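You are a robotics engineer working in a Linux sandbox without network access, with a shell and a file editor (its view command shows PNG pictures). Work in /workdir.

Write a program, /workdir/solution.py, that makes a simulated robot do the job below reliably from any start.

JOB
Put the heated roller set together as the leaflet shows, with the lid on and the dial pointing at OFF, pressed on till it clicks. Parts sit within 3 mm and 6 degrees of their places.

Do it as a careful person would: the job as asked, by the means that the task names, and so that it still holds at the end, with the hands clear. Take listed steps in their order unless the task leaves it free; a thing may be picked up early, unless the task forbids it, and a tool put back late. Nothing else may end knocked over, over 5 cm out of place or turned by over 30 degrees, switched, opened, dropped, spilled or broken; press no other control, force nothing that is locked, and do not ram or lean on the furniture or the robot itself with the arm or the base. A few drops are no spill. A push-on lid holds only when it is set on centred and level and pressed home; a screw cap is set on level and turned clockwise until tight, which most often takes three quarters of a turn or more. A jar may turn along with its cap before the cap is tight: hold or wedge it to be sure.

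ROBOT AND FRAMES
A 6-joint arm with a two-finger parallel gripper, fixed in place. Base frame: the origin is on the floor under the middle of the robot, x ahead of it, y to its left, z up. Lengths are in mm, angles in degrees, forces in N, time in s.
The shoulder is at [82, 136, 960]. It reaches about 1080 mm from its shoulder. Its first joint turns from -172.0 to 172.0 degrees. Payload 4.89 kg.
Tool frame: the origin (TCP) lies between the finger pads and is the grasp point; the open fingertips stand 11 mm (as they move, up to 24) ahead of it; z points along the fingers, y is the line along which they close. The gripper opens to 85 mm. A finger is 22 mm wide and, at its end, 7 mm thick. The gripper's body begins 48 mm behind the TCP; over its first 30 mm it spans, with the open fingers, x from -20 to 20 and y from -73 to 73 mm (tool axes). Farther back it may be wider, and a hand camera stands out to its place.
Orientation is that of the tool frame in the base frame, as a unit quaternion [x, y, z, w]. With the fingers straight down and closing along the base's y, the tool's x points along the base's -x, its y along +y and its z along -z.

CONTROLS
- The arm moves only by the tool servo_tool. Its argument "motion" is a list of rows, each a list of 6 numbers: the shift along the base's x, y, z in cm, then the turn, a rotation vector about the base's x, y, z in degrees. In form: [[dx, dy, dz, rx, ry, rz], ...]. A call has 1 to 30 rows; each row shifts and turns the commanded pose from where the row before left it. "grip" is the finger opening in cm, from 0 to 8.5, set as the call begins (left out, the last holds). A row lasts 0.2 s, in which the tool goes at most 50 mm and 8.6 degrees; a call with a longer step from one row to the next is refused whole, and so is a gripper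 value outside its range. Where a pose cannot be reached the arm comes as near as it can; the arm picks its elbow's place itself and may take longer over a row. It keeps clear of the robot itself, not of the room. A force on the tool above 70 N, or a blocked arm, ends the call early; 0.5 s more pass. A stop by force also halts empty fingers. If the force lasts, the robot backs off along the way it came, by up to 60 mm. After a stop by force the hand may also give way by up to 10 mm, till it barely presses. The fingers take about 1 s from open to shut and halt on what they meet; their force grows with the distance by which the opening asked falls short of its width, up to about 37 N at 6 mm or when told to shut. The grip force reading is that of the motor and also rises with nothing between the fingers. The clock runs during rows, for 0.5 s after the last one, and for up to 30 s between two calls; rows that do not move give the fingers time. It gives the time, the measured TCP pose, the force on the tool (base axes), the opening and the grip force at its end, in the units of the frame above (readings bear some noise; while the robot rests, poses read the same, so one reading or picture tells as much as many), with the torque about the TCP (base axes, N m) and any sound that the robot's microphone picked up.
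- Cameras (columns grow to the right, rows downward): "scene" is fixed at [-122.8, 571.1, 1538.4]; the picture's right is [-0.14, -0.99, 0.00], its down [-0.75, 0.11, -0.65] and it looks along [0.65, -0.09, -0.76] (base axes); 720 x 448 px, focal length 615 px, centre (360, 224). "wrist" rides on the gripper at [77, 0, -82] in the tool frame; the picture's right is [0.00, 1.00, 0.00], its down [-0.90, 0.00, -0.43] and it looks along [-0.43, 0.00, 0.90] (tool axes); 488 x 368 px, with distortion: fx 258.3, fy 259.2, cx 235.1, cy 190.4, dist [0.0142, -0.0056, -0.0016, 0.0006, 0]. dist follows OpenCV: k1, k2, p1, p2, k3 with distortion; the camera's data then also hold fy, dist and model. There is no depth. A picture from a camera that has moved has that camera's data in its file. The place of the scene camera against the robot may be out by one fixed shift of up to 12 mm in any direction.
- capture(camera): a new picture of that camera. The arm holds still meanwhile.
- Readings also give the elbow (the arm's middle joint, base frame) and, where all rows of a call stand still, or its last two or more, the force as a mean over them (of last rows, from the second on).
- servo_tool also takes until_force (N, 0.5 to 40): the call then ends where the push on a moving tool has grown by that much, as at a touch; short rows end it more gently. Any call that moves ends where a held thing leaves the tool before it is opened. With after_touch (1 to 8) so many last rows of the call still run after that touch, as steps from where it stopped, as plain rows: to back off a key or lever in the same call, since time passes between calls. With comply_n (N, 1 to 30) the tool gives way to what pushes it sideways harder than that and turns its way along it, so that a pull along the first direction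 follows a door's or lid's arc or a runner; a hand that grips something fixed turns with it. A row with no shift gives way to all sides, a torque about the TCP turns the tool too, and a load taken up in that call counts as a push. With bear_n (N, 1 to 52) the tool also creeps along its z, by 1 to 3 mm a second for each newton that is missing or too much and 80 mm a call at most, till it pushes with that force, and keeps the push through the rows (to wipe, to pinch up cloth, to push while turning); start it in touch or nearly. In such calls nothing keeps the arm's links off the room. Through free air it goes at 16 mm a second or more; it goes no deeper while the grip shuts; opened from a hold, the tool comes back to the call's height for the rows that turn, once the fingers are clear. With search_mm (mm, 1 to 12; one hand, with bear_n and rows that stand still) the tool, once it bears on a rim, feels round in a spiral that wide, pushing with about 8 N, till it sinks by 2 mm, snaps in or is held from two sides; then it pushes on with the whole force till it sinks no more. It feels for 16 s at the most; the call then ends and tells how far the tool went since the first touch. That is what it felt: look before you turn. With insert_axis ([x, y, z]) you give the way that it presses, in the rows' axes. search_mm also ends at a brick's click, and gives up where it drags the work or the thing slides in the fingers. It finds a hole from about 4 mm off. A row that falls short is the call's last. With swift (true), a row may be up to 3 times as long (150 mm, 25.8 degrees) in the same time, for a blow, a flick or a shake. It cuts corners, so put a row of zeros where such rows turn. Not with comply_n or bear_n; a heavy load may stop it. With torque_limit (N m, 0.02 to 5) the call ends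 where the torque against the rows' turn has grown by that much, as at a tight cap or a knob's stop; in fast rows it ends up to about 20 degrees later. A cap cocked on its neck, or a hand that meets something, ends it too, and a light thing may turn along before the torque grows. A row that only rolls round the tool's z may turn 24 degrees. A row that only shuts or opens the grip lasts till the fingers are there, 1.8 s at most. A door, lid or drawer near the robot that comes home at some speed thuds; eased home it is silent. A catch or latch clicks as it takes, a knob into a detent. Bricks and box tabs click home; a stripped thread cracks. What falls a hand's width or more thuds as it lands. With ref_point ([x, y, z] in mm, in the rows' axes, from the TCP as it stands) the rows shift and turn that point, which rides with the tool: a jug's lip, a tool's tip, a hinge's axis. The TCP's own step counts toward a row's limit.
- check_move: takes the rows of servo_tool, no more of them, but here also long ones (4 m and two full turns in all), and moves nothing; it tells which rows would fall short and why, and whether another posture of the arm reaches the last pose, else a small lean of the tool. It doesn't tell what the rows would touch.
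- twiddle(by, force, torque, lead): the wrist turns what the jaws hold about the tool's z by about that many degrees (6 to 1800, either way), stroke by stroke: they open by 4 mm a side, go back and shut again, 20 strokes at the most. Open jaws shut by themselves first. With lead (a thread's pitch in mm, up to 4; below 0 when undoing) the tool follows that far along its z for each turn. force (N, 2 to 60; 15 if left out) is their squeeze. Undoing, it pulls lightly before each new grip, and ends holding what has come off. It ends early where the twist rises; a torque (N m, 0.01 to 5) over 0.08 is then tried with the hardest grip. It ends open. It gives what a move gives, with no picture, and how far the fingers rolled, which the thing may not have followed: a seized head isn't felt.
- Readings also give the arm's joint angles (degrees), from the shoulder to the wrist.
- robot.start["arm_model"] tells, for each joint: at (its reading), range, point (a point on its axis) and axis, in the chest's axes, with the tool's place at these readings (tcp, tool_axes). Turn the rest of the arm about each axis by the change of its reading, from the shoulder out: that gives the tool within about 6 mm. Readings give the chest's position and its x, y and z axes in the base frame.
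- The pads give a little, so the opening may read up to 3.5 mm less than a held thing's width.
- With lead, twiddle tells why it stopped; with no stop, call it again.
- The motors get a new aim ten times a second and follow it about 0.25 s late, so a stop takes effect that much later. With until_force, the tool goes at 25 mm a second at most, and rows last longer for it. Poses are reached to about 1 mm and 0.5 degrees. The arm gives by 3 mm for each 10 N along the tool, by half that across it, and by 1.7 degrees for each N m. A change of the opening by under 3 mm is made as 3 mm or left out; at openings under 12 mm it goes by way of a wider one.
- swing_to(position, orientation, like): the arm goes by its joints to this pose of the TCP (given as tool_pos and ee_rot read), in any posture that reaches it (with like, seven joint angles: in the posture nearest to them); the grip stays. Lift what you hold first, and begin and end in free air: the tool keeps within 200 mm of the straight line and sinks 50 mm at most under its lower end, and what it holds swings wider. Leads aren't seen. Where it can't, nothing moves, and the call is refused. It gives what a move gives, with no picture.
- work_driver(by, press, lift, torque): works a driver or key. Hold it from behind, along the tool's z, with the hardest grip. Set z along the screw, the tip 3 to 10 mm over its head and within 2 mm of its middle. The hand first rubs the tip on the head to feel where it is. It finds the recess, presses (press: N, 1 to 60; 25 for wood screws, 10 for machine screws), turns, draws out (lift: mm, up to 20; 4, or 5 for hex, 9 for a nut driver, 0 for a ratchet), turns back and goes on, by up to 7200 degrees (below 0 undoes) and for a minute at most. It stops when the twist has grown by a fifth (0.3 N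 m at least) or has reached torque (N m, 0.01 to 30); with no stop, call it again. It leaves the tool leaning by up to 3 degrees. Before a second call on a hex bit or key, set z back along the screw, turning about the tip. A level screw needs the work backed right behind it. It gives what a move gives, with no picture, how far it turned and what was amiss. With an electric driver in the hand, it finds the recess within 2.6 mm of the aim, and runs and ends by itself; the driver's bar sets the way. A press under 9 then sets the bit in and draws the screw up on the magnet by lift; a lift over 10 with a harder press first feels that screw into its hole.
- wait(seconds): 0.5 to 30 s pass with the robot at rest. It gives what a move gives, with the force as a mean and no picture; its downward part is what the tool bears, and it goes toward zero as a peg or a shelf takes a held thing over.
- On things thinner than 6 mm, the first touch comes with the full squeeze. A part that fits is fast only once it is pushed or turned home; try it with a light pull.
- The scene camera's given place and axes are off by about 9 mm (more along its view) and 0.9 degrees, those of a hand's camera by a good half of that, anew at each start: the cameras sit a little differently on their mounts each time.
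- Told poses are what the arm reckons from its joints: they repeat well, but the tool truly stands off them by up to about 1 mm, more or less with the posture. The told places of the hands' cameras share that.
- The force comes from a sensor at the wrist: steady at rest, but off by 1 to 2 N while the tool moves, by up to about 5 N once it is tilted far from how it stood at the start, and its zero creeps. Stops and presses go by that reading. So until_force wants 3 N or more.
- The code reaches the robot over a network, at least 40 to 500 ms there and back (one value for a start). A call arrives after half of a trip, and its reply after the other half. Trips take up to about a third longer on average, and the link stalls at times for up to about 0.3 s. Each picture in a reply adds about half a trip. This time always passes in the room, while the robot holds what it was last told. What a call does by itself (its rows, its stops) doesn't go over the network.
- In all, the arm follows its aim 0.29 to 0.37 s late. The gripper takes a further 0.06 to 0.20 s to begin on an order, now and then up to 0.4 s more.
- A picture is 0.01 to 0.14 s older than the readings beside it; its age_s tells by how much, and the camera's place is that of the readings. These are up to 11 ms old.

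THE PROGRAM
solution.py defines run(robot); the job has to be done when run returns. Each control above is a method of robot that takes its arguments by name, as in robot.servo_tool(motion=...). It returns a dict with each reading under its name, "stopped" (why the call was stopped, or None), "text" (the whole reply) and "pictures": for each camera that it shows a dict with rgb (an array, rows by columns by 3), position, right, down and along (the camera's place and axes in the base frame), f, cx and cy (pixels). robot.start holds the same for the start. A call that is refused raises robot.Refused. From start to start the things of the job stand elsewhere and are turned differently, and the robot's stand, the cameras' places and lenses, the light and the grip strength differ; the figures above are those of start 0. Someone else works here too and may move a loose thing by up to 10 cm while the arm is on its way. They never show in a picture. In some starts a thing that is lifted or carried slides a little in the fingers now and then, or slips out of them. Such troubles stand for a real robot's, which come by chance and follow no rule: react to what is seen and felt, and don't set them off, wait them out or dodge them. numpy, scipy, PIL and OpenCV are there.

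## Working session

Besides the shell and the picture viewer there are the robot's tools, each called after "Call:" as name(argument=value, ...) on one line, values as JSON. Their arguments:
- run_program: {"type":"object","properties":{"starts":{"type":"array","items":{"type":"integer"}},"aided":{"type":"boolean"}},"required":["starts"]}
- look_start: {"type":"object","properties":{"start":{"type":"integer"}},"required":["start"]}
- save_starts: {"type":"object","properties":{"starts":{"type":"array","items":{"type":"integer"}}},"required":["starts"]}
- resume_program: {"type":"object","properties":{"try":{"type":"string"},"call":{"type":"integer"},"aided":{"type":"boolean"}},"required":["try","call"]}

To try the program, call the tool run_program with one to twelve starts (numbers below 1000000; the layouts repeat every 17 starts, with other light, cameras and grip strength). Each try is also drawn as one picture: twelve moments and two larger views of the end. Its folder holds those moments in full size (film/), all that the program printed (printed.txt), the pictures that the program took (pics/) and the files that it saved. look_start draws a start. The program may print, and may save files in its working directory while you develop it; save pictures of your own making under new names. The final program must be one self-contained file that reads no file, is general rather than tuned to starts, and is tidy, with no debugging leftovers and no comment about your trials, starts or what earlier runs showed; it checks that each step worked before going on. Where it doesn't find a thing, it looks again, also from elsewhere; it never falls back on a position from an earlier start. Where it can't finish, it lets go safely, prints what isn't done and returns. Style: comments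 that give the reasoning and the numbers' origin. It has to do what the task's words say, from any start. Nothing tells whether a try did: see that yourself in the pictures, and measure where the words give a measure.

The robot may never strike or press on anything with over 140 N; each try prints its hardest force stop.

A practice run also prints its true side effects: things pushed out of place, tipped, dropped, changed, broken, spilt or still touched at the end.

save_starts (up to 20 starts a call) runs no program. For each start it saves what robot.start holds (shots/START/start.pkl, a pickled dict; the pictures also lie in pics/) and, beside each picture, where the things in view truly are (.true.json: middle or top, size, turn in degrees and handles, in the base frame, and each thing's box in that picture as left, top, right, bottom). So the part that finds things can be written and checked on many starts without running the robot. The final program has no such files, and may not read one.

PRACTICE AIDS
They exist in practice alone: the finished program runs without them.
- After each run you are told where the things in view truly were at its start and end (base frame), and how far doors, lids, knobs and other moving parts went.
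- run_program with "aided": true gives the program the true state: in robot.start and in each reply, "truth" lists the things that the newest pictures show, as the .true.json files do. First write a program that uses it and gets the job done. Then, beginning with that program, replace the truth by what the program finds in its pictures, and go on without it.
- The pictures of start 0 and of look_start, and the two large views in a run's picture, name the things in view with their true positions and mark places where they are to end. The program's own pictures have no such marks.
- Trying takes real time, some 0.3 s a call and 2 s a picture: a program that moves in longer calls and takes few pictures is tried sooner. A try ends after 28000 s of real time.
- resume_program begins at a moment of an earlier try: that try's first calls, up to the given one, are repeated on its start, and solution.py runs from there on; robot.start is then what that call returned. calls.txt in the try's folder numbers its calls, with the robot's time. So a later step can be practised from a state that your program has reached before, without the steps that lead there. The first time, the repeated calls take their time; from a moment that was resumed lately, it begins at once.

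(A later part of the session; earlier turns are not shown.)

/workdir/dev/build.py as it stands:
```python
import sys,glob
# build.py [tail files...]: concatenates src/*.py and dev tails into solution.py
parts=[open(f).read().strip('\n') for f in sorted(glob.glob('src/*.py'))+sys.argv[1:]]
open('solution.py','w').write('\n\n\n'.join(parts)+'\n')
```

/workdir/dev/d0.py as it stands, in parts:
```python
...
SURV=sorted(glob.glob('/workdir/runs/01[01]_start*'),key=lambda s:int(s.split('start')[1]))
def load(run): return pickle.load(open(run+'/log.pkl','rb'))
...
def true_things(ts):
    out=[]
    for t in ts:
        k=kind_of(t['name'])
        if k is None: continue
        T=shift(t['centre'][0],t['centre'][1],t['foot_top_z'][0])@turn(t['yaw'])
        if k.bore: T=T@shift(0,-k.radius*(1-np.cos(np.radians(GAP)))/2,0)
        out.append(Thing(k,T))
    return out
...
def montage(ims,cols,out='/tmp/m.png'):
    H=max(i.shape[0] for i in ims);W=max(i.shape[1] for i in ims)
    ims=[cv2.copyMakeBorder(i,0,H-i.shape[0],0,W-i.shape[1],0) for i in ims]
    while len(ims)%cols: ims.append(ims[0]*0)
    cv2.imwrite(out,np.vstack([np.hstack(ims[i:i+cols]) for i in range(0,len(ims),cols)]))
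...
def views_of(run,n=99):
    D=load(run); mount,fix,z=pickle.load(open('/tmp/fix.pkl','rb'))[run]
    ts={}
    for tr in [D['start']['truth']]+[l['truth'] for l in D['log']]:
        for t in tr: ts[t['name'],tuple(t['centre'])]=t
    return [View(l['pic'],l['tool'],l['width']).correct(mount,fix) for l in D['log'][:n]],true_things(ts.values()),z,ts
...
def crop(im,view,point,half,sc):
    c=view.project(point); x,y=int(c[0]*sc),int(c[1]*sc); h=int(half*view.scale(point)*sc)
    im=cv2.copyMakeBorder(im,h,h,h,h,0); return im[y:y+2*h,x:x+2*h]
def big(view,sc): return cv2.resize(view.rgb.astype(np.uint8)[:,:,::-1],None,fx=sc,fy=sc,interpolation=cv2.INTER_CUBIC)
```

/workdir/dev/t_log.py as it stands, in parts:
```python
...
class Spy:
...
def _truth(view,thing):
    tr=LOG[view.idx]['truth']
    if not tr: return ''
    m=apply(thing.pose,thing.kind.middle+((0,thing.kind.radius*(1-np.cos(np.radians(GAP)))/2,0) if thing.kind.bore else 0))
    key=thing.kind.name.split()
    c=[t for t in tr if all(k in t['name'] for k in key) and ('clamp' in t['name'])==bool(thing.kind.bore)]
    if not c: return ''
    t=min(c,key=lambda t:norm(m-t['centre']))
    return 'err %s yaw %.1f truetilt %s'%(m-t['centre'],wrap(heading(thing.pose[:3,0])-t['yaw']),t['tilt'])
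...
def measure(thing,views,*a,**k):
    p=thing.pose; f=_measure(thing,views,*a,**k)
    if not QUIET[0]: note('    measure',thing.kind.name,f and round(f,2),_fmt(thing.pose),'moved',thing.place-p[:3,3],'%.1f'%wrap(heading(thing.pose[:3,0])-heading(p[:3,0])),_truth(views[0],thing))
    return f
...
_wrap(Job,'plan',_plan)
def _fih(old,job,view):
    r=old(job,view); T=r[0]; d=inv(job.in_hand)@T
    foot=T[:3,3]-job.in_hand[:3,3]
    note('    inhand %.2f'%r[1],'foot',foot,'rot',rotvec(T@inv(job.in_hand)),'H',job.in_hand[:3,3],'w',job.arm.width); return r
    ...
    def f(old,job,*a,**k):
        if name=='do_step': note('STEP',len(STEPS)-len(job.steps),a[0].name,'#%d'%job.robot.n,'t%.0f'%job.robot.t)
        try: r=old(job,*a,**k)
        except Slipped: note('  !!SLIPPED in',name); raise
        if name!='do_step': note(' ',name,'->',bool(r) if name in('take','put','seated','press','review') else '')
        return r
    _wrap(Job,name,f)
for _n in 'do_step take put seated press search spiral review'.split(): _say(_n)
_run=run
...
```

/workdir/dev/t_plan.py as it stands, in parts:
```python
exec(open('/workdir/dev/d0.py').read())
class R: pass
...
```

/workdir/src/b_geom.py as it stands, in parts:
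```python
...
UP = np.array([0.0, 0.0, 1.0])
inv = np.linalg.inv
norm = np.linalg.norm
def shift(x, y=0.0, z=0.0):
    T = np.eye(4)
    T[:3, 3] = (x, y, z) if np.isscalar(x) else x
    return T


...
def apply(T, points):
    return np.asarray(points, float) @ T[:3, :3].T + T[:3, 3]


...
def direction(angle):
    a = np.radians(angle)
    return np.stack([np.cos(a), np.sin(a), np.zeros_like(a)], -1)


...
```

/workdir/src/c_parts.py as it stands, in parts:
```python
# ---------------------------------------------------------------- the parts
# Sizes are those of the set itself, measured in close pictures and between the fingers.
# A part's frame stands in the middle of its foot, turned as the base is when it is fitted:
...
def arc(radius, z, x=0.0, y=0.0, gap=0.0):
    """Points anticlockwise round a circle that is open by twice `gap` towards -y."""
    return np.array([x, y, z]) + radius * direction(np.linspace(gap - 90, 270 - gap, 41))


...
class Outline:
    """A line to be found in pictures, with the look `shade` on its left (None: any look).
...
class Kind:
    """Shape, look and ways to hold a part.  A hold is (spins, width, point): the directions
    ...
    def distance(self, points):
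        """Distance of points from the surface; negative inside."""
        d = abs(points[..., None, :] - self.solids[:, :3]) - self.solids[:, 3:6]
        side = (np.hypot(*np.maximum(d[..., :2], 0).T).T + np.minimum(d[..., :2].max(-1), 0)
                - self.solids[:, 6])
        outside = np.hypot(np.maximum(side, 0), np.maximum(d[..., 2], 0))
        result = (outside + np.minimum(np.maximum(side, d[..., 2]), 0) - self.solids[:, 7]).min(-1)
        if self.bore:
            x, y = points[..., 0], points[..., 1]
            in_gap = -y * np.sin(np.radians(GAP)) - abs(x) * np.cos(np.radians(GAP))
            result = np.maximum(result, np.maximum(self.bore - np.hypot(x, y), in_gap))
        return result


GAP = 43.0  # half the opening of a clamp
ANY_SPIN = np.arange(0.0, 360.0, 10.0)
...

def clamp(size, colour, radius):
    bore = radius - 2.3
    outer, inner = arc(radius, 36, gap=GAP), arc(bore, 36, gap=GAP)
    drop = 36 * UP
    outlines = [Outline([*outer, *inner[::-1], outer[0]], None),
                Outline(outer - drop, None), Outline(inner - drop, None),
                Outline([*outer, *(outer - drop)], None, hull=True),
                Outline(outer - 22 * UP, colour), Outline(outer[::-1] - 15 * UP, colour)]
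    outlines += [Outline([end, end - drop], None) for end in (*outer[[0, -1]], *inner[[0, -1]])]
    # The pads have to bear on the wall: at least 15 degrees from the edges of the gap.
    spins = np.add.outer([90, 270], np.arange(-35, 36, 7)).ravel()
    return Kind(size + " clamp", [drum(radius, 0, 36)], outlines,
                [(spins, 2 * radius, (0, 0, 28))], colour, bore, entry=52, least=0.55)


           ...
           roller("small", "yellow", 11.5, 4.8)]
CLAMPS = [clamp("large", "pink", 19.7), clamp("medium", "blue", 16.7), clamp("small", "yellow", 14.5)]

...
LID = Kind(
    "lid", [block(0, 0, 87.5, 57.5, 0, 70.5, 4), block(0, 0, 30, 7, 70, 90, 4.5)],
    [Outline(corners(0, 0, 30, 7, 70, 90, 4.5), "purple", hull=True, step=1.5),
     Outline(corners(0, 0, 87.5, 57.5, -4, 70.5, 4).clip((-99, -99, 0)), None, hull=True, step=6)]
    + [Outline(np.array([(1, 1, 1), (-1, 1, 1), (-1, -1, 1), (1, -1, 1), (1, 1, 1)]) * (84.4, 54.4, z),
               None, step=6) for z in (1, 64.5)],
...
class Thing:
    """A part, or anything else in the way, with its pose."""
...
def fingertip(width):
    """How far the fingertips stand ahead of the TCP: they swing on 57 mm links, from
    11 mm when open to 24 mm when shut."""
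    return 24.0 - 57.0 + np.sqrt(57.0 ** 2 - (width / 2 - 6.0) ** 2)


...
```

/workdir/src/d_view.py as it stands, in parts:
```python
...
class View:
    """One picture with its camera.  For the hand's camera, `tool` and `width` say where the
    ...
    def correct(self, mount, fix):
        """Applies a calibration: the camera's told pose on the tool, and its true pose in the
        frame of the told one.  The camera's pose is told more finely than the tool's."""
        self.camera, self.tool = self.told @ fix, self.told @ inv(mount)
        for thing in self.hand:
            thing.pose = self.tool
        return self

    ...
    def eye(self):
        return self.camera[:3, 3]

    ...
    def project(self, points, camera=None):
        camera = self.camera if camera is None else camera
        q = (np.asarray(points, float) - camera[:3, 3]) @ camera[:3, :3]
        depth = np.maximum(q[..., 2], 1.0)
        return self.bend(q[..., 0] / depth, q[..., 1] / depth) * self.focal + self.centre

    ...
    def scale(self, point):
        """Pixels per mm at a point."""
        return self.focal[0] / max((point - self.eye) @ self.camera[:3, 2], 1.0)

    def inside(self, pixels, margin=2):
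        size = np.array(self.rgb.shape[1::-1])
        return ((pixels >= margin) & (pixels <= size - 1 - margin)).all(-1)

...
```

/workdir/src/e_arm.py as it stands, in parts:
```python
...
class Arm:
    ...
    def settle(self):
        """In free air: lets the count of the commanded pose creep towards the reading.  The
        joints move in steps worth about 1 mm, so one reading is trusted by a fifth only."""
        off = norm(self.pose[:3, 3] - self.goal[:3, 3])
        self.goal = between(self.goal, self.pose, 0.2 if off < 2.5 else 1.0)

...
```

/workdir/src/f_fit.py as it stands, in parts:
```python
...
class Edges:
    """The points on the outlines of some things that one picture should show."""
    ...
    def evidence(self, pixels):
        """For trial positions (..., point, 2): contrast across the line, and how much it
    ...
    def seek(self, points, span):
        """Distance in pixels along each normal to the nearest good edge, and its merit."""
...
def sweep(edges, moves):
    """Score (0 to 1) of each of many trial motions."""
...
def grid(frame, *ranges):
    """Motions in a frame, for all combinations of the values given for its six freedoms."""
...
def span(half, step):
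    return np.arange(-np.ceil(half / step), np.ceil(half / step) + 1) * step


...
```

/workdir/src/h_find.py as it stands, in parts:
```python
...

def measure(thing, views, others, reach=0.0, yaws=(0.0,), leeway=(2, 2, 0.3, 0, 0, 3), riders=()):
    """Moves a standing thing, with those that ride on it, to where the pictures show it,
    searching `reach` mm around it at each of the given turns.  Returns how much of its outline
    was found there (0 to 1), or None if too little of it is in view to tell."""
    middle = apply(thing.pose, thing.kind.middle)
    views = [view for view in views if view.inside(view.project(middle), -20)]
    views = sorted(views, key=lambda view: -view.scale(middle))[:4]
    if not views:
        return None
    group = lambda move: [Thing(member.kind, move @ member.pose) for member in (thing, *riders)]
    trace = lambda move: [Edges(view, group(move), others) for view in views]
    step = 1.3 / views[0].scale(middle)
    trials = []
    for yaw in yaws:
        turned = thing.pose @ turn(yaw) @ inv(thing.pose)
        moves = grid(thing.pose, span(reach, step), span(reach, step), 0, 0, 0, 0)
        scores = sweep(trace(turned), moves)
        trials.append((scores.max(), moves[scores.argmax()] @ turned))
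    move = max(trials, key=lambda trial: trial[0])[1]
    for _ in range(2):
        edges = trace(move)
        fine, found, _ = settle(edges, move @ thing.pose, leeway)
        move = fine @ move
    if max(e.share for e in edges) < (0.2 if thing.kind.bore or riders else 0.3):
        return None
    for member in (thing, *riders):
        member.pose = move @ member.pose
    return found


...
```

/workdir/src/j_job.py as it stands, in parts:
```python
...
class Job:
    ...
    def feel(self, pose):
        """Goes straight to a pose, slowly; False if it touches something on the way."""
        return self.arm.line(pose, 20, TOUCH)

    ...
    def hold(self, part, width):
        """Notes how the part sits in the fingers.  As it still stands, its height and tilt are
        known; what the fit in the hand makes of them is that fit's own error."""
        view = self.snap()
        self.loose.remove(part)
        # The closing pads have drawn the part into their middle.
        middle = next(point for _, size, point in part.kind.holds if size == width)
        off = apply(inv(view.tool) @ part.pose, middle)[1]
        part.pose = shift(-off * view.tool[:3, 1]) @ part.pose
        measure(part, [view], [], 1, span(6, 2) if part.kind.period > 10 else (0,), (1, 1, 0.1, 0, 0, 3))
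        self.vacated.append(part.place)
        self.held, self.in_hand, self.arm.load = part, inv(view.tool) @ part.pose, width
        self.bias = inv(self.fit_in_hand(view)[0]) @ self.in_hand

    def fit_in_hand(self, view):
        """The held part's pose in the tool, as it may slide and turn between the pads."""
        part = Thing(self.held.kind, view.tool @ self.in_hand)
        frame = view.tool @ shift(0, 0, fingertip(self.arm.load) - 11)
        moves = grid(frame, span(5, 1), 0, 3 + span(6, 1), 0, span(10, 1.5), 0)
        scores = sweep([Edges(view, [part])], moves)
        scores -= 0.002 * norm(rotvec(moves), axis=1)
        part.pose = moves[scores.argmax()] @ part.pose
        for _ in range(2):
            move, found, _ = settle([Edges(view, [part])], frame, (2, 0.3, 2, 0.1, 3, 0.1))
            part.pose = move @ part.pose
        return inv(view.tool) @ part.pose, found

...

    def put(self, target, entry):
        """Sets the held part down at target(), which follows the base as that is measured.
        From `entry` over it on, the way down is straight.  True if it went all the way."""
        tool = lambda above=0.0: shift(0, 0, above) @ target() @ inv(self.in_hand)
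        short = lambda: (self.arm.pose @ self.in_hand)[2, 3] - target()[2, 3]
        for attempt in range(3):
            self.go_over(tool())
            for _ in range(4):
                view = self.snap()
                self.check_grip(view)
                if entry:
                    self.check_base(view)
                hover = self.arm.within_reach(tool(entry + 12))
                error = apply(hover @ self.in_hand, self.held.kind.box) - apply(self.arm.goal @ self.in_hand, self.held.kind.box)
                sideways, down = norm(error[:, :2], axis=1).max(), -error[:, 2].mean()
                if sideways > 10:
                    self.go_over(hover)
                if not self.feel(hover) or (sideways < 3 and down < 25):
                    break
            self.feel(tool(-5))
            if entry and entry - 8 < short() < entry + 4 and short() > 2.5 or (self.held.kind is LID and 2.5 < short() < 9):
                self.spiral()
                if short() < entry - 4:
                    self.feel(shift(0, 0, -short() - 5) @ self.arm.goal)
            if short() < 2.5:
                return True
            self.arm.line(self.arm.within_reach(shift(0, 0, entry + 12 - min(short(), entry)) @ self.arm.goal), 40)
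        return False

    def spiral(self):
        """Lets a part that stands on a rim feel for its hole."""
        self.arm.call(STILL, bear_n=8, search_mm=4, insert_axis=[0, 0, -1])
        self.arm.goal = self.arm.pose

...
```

```bash
cd /workdir; cat > /tmp/a.py <<'E'
exec(open('/workdir/dev/d0.py').read())
cal=load('/workdir/runs/012_start0')['log'][-1]['cal']
def v6(f,w):
    r=pickle.load(open(f,'rb')); return View(r['pictures']['wrist'],np.eye(4),w).correct(*cal),r.get('truth')
V4=[v6(f,85)[0] for f in glob.glob('/workdir/runs/004_start0/p*.pkl')]
all0=views_of(SURV[0])[1]
data=[]
for nm,k in (('cM',1),('cL1',0),('cL2',0),('cS1',2),('cS2',2)):
    K=CLAMPS[k]; w=2*K.radius
    vs=[v6(f'/workdir/runs/006_start0/{nm}_{s}.pkl',w+20)[0] for s in 'ab']
    th=min([t for t in all0 if t.kind is K],key=lambda t:norm(t.place-vs[1].tool[:3,3]))
    vs+=[v for v in V4 if v.scale(th.place+36*UP)>1.2 and v.inside(v.project(th.place+18*UP),30)]
    measure(th,vs,[],1,span(4,2),(1,1,0,0,0,2)); data.append((nm,th,vs)); print(nm,len(vs),[round(v.scale(th.place+36*UP),1) for v in vs])
def resid(th,vs,pts,shade=None,hull=False):
    K=Kind('c',th.kind.solids,[Outline(pts,shade,hull=hull,step=1)],bore=th.kind.bore)
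    out=[]
    for v in vs:
        e=Edges(v,[Thing(K,th.pose)])
        if len(e.points)>3:
            o,m=e.seek(e.points,2.5); ok=m>.4
            if ok.sum()>3: out.append('%5.2f(%2d)'%(np.median(o[ok])/v.scale(e.points.mean(0)),ok.sum())); continue
        out.append('    -    ')
    return ' '.join(out)
for nm,th,vs in data:
    K=th.kind; R=K.radius; print(nm)
    for t,p,s in (('top outer',arc(R,36,gap=60),None),('top inner',arc(K.bore,36,gap=60)[::-1],None),('bot outer',arc(R,0,gap=60),None),('bot inner',arc(K.bore,0,gap=60)[::-1],None),
                  ('band lo',arc(R,14,gap=60),K.colour),('band hi',arc(R,21,gap=60)[::-1],K.colour)):
        print('  %-10s'%t,resid(th,vs,p,s))
    for r,t in ((R,'o'),(K.bore,'i')):
        for i in (0,-1):
            e=arc(r,36,gap=43)[i]; print('  end %s %2d  '%(t,i),resid(th,vs,[e,e-36*UP]))
v=data[0][2]
ims=[]
for nm,th,vs in data:
    for v in vs[2:5]: ims.append(cv2.resize(crop(big(v,6),v,apply(th.pose,[0,0,18]),th.kind.radius+10,6),(400,400),interpolation=cv2.INTER_AREA))
montage(ims[:15],5)
E
python /tmp/a.py
```

```text
cM 8 [np.float64(1.7), np.float64(2.3), np.float64(1.6), np.float64(1.8), np.float64(1.8), np.float64(1.9), np.float64(1.9), np.float64(1.4)]
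cL1 11 [np.float64(1.7), np.float64(2.2), np.float64(1.9), np.float64(1.4), np.float64(1.6), np.float64(1.6), np.float64(1.4), np.float64(1.3), np.float64(1.5), np.float64(1.6), np.float64(1.7)]
cL2 11 [np.float64(1.7), np.float64(2.2), np.float64(1.9), np.float64(1.9), np.float64(1.9), np.float64(1.7), np.float64(1.8), np.float64(2.5), np.float64(1.7), np.float64(1.6), np.float64(2.4)]
cS1 8 [np.float64(1.7), np.float64(2.2), np.float64(1.4), np.float64(2.0), np.float64(2.3), np.float64(1.4), np.float64(1.3), np.float64(1.7)]
cS2 8 [np.float64(1.7), np.float64(2.2), np.float64(1.8), np.float64(2.1), np.float64(2.4), np.float64(1.9), np.float64(1.9), np.float64(1.8)]
cM
  top outer   0.06(68)  0.12(51)  0.38(50)  0.35(70) -0.03(66)  0.28(70)  0.23(64)  0.07(69)
  top inner   0.31(60)  0.26(60)  0.12(53)  0.07(60) -0.11(60) -0.01(60)  0.11(56)  0.12(60)
  bot outer   0.50(17)  0.49(17)  0.08(38)  0.21(30)  0.26(32)     -      0.30(42) -0.03(37)
  bot inner   0.06(34) -0.08(30) -0.89( 9) -0.37(29)     -      0.00(60) -0.30(20)     -    
  band lo     0.68(13)  0.62(11)  0.12(35)  0.30(28)  0.37(32)     -      0.42(40)  0.05(37)
  band hi        -         -      0.05(32) -0.18(21)  0.07(25)     -     -0.23(32)  0.38(30)
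  end o  0    0.50(32)  0.08(34)  0.21(36)  0.28(36)  0.19(36)     -      0.59(22)  0.46(36)
  end o -1   -0.19(34) -0.17(36)  0.34(23)  0.14(36) -0.02(35)     -         -      0.47(11)
  end i  0    0.24(36) -0.05(34)     -         -         -         -         -         -    
  end i -1    0.33(36)  0.10(36) -0.14(26)  0.09(36)  0.34(36)     -      0.04( 8)  0.25(11)
cL1
  top outer   0.16(82)  0.15(82)     -      0.26(71)  0.34(38)  0.23(80)  0.07(80)  0.39(39)  0.61(21)  0.37(82)  0.13(81)
  top inner   0.21(73)  0.07(58)     -      0.25(63)  0.09(48)  0.16(73)  0.30(73)  0.27(27)     -      0.33(73)  0.12(73)
  bot outer   0.43(17)  0.39(17)  0.69( 9)  0.04(33)  0.16(35)  0.41(19)  0.20(34) -0.07(24)  0.37(23)  0.29(19)  0.37(24)
  bot inner  -0.08(46) -0.11(42)     -         -         -     -0.18(41)     -      0.05(28)     -     -0.05(28) -0.03(47)
  band lo     0.95( 4)  0.55( 6)     -      0.16(34)  0.19(28)  0.71( 7)  0.51(38)  0.12(24)  0.52(13)  0.28(22)  0.71(16)
  band hi    -0.60(13) -0.44(11) -0.45( 5)  0.29(26)  0.33(28) -0.53(12)  0.09(31)  0.28(21) -0.45(12) -0.36(17) -0.50(22)
  end o  0   -0.19(27)  0.21(36)     -         -     -0.34(22)  0.25(36)  0.50(36) -0.17(31)  0.03( 7)  0.28(36)  0.61(33)
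  end o -1   -0.52(34) -0.43(36) -0.44( 4)     -      0.66(36) -1.06(36)  1.17(36)  0.31(36)  0.65(12) -0.18(36) -1.08(36)
  end i  0    0.19(36)  0.25(36)     -         -         -      1.08(36) -1.70(36) -0.04(36)     -      0.32(36)  0.71(27)
  end i -1    1.09(36)  1.11(27)     -         -         -      1.03(36)     -      1.40(33) -0.66( 6)  1.43(31)  0.91(36)
cL2
  top outer   0.41(75)  0.16(77)  0.15(82)  0.02(73)  0.19(82)  0.32(62)  0.29(74)  0.13(70)  0.12(81)  0.18(79)  0.03(69)
  top inner  -0.10(73)  0.04(73)  0.09(73)  0.18(73)  0.20(71)  0.07(73)  0.04(73)  0.14(73)  0.13(73)  0.11(73)  0.08(73)
  bot outer   0.39(58)  0.14(59)     -      0.36(32)     -     -0.05(62)  0.28(56)  0.19(20)  0.35(20)  0.49(19)  0.07(47)
  bot inner  -0.45( 8)     -      0.23(73)  0.25(40)  0.13(73)     -     -0.05(13) -0.53( 9)  0.06(52) -0.24(50) -0.26(16)
  band lo     0.54(42)  0.26(48)     -      0.61(25)     -      0.09(61)  0.40(40)  0.20(22)  0.61(11)  0.67(11)  0.32(44)
  band hi    -0.45(55) -0.05(48)     -     -0.45(31)     -      0.28(58) -0.29(55) -0.05(46) -0.19(14) -0.60(18) -0.02(47)
  end o  0       -         -         -     -0.68(36)     -         -         -         -      1.04(36) -0.83(35)  0.21(35)
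  end o -1       -         -         -     -0.72(36)     -         -         -         -     -0.57(36) -1.11(36) -0.56(36)
  end i  0    0.10(19)  0.51(28)     -     -1.00(36)     -     -0.11(24) -0.24(34)  0.13(33)  0.54(36) -0.01(36) -0.49(35)
  end i -1   -0.51(36) -0.10(36)     -         -         -     -0.31(11) -0.55(32) -0.29(36) -0.36(28) -0.22(36)     -    
cS1
  top outer   0.07(61) -0.12(49)  0.14(59) -0.16(59)  0.30(61)  0.21(59)  0.12(59) -0.11(28)
  top inner   0.28(51)  0.32(43)  0.37(45)  0.48(48)  0.05(37)  0.31(51)  0.53(51)  0.37(26)
  bot outer   0.12(15) -0.05(15)  0.18(18)  0.23(18) -0.07(16)  0.06(25) -0.04(18)  0.48( 5)
  bot inner  -0.05(26)  0.00(25) -0.93(17)  0.46(31) -0.66(24)  0.03(27)  0.51(20)  0.20(22)
  band lo     0.43( 7)  0.01(11)  0.46(18)  0.52(13) -0.05(13)  0.56(17) -0.01(14)     -    
  band hi    -0.28(12) -0.31( 9) -0.30(19) -0.27(16) -0.06(17)  0.08(23) -0.10(15) -0.45( 9)
  end o  0    1.06(14)  0.69(29)  1.44(21) -0.15(35) -0.48(14) -0.04(36)  1.54(25)  0.87(21)
  end o -1    0.37(36) -0.08(36)  0.41(36) -0.09(35) -0.49(35)  0.83(36)  0.67(35)  0.82(22)
  end i  0    0.45(36)  0.26(36)  0.52(36) -1.01(33)  0.97(34) -0.69(36)  0.79(36) -0.04(36)
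  end i -1    0.03(36) -0.08(36) -0.04(36)  0.01(36)  0.05(36)     -     -0.10(36) -0.16(29)
cS2
  top outer  -0.12(61) -0.24(60)  0.01(61) -0.01(56)  0.01(57)  0.22(61)  0.07(61)  0.09(38)
  top inner   0.51(51)  0.46(51)  0.38(49)  0.35(51)  0.02(44)  0.31(51)  0.35(37)  0.18(51)
  bot outer   0.13(15)  0.22(15) -0.07(31) -0.08(44) -0.02(34) -0.11(42)     -      0.12(32)
  bot inner   0.20(27)  0.23(26) -0.05(18) -0.02( 8)     -      0.35( 9)  0.27(51)     -    
  band lo     0.77( 5)  0.31(10)  0.05(25)  0.08(34)  0.13(39)  0.21(34)     -      0.08(32)
  band hi    -0.48(14) -0.28(15)  0.15(30)  0.19(41)  0.20(36) -0.06(41)     -      0.27(32)
  end o  0    0.22(36)  0.58(36) -0.70(36)     -      0.47(26)     -         -     -0.50(13)
  end o -1   -0.57(27) -0.38(27)  0.14(36)     -      0.16(36)  0.18(36)     -      0.30(36)
  end i  0    0.18(36)  0.27(36) -0.27(36)  0.07(36) -0.17(24) -0.07(16)     -     -0.20(13)
  end i -1   -0.28(36) -0.13(36)     -     -0.21(33)     -      0.16(36)     -         -    
```

View /tmp/m.png

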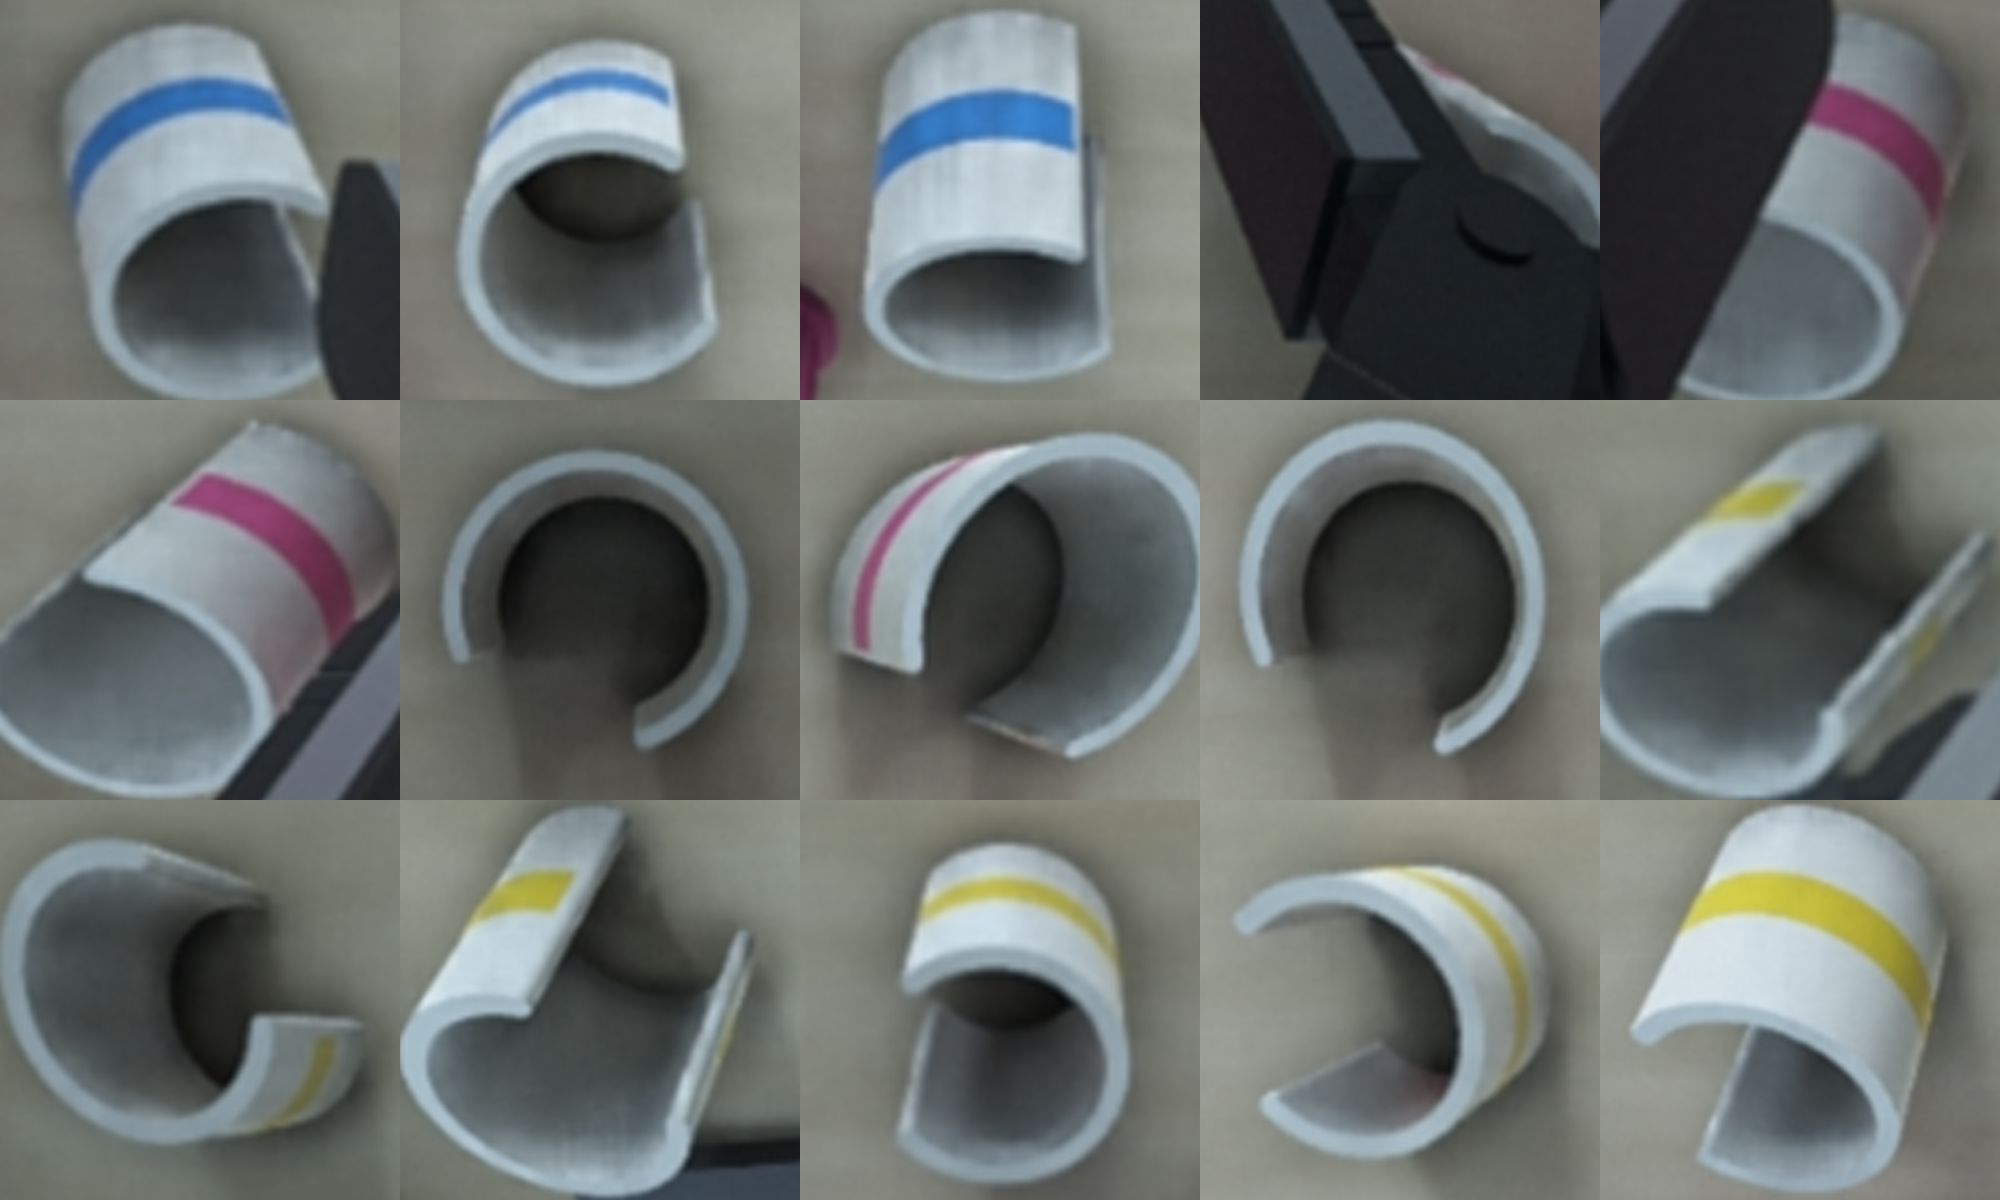

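```bash
cd /workdir; python - <<'E'
p='src/c_parts.py'; s=open(p).read()
a=s.index('            x, y = points[..., 0], points[..., 1]'); b=s.index('        return result\n\n\nGAP')
s=s[:a]+'''            x, y = abs(points[..., 0]), points[..., 1]
            middle = (self.radius + self.bore) / 2
            end = middle * direction(GAP - 90)
            off = np.where(y * end[0] < x * end[1], np.hypot(x - end[0], y - end[1]), abs(np.hypot(x, y) - middle))
            result = np.maximum(result, off - (self.radius - middle))
'''+s[b:]
a=s.index('def clamp('); b=s.index('    # The pads have to bear')
s=s[:a]+'''def clamp(size, colour, radius, wall=2.5, band=(0.2, 14.4, 21.6, 6)):
    bore, drop = radius - wall, 36 * UP
    outer, inner = arc(radius, 36, gap=GAP), arc(bore, 36, gap=GAP)
    outlines = [Outline(line, None) for line in (outer, inner, outer - drop, inner - drop)]
    outlines += [Outline([*outer, *(outer - drop)], None, hull=True),
                 Outline(arc(radius + band[0], band[1], gap=GAP + band[3]), colour),
                 Outline(arc(radius + band[0], band[2], gap=GAP + band[3])[::-1], colour)]
    for x, y, _ in (outer + inner)[[0, -1]] / 2:   # the wall's ends are half round
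        outlines.append(Outline([*arc(wall / 2, 0, x, y), *arc(wall / 2, 36, x, y)], None, hull=True, step=1.5))
'''+s[b:]
s=s.replace("GAP = 43.0","GAP = 47.0")
open(p,'w').write(s)
p='src/h_find.py'; s=open(p).read()
s=s.replace("leeway=(2, 2, 0.3, 0, 0, 3), riders","leeway=(2, 2, 0, 0, 0, 3), riders")
open(p,'w').write(s)
E
sed -i 's/T=T@shift(0,-k.radius\*(1-np.cos(np.radians(GAP)))\/2,0)/T=T@shift(0,-k.radius*0.14,0)/' dev/d0.py
sed -i 's/thing.kind.radius\*(1-np.cos(np.radians(GAP)))\/2/thing.kind.radius*0.14/' dev/t_log.py
cat > /tmp/a.py <<'E'
exec(open('/workdir/dev/d0.py').read())
cal=load('/workdir/runs/012_start0')['log'][-1]['cal']
def v6(f,w):
    r=pickle.load(open(f,'rb')); return View(r['pictures']['wrist'],np.eye(4),w).correct(*cal),r.get('truth')
V4=[v6(f,85)[0] for f in glob.glob('/workdir/runs/004_start0/p*.pkl')]
all0=views_of(SURV[0])[1]
data=[]
for nm,k in (('cM',1),('cL1',0),('cL2',0),('cS1',2),('cS2',2)):
    K=CLAMPS[k]; w=2*K.radius
    vs=[v6(f'/workdir/runs/006_start0/{nm}_{s}.pkl',w+20)[0] for s in 'ab']
    th=min([t for t in all0 if t.kind is K],key=lambda t:norm(t.place-vs[1].tool[:3,3]))
    vs+=[v for v in V4 if v.scale(th.place+36*UP)>1.55 and v.inside(v.project(th.place+18*UP),30)]
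    measure(th,vs,[],1,span(4,2),(1,1,0,0,0,2))
    for v in vs:
        t=Thing(K,th.pose); measure(t,[v],[],0,(0,),(1,1,0,0,0,1)); data.append((k,t,v))
def score(p,refit=False):
    global GAP
    GAP=p[4]*10; Ks=[clamp('s',CLAMPS[i].colour,p[i],p[3],(p[5],p[6],p[7],p[8]*10)) for i in range(3)]; s=n=0
    for k,t,v in data:
        e=Edges(v,[Thing(Ks[k],t.pose)])
        if refit: t.pose=settle([e],t.pose,(1,1,0,0,0,1))[0]@t.pose; continue
        c,m=e.evidence(v.project(e.points)[None]); s+=(np.sqrt(c)*np.sqrt(m)).sum(); n+=m.size
    return s/max(n,1)
p=np.array([19.7,16.7,14.5,2.5,4.7,.2,14.4,21.6,.6])
for st in (.2,.1,.1):
    score(p,True); best=score(p)
    for rep in range(3):
        ch=False
        for i in range(len(p)-1):
            for d in (st,-st):
                q=p.copy();q[i]+=d; s=score(q)
                if s>best: best,p,ch=s,q,True; break
        if not ch: break
    print(p,best)
E
time python /tmp/a.py
```

```text
[19.9 16.9 14.5  2.7  4.7  0.2 14.2 21.8  0.6] 0.41234529451415797
[20.  16.9 14.5  2.6  4.7  0.2 14.1 21.8  0.6] 0.4151867863092182
[20.  16.9 14.5  2.6  4.7  0.1 13.8 21.6  0.6] 0.4161321906777757
real	0m25.363s
user	0m25.383s
sys	0m0.200s
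```

```bash
cd /workdir; python - <<'E'
p='src/c_parts.py'; s=open(p).read()
s=s.replace("def clamp(size, colour, radius, wall=2.5, band=(0.2, 14.4, 21.6, 6)):\n    bore, drop = radius - wall, 36 * UP","def clamp(size, colour, radius):\n    bore, drop = radius - 2.6, 36 * UP")
s=s.replace('''                 Outline(arc(radius + band[0], band[1], gap=GAP + band[3]), colour),
                 Outline(arc(radius + band[0], band[2], gap=GAP + band[3])[::-1], colour)]''','''                 Outline(arc(radius + 0.15, 14.1, gap=GAP + 6), colour),
                 Outline(arc(radius + 0.15, 21.7, gap=GAP + 6)[::-1], colour)]''')
s=s.replace("arc(wall / 2, 0, x, y), *arc(wall / 2, 36, x, y)","arc(1.3, 0, x, y), *arc(1.3, 36, x, y)")
s=s.replace('clamp("large", "pink", 19.7), clamp("medium", "blue", 16.7), clamp("small", "yellow", 14.5)','clamp("large", "pink", 19.9), clamp("medium", "blue", 16.9), clamp("small", "yellow", 14.45)')
open(p,'w').write(s)
p='src/j_job.py'; s=open(p).read()
s=s.replace("(1, 1, 0.1, 0, 0, 3))","(1, 1, 0, 0, 0, 3))")
s=s.replace("inv(self.fit_in_hand(view)[0]) @ self.in_hand","inv(self.fit_in_hand(view, self.in_hand)[0]) @ self.in_hand")
a=s.index("    def fit_in_hand"); b=s.index("    def put(")
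s=s[:a]+'''    def fit_in_hand(self, view, start, search=False):
        """The held part's pose in the tool, as it may slide and turn between the pads."""
        part = Thing(self.held.kind, view.tool @ start)
        frame = view.tool @ shift(0, 0, fingertip(self.arm.load) - 11)
        if search:
            moves = grid(frame, span(2, 1), 0, 3 + span(5, 1), 0, span(9, 1.5), 0)
            part.pose = moves[sweep([Edges(view, [part])], moves).argmax()] @ part.pose
        for _ in range(2):
            move, found, _ = settle([Edges(view, [part])], frame, (0.5, 0.3, 1, 0.1, 2, 0.1))
            part.pose = move @ part.pose
        return inv(view.tool) @ part.pose, found

    def check_grip(self, view):
        """Takes note of a slide in the fingers, if it is more than the fit's own scatter."""
        start = self.in_hand @ inv(self.bias)
        near, far = self.fit_in_hand(view, start), self.fit_in_hand(view, start, True)
        pose, found = far if far[1] > near[1] + 0.06 else near
        pose = pose @ self.bias
        box = self.held.kind.box
        if found > 0.7 * self.held.kind.least and norm(apply(pose, box) - apply(self.in_hand, box), axis=1).max() > 1.8:
            self.in_hand = pose
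        self.held.pose = view.tool @ self.in_hand

'''+s[b:]
s=s.replace('''            if entry and entry - 8 < short() < entry + 4 and short() > 2.5 or (self.held.kind is LID and 2.5 < short() < 9):
                self.spiral()
                if short() < entry - 4:
                    self.feel(shift(0, 0, -short() - 5) @ self.arm.goal)
            if short() < 2.5:
''','''            if entry and 3.2 < short() < entry + 4:
                self.spiral()
            if short() < 3.2:
''')
open(p,'w').write(s)
p='dev/t_log.py'; s=open(p).read()
s=s.replace("def _fih(old,job,view):\n    r=old(job,view)","def _fih(old,job,view,*a):\n    r=old(job,view,*a)")
s=s.replace("'do_step take put seated press search spiral review'","'do_step take put seated press search spiral'")
open(p,'w').write(s)
E
python dev/build.py dev/t_log.py; python -c "import solution"
```

```text
(no output)
```

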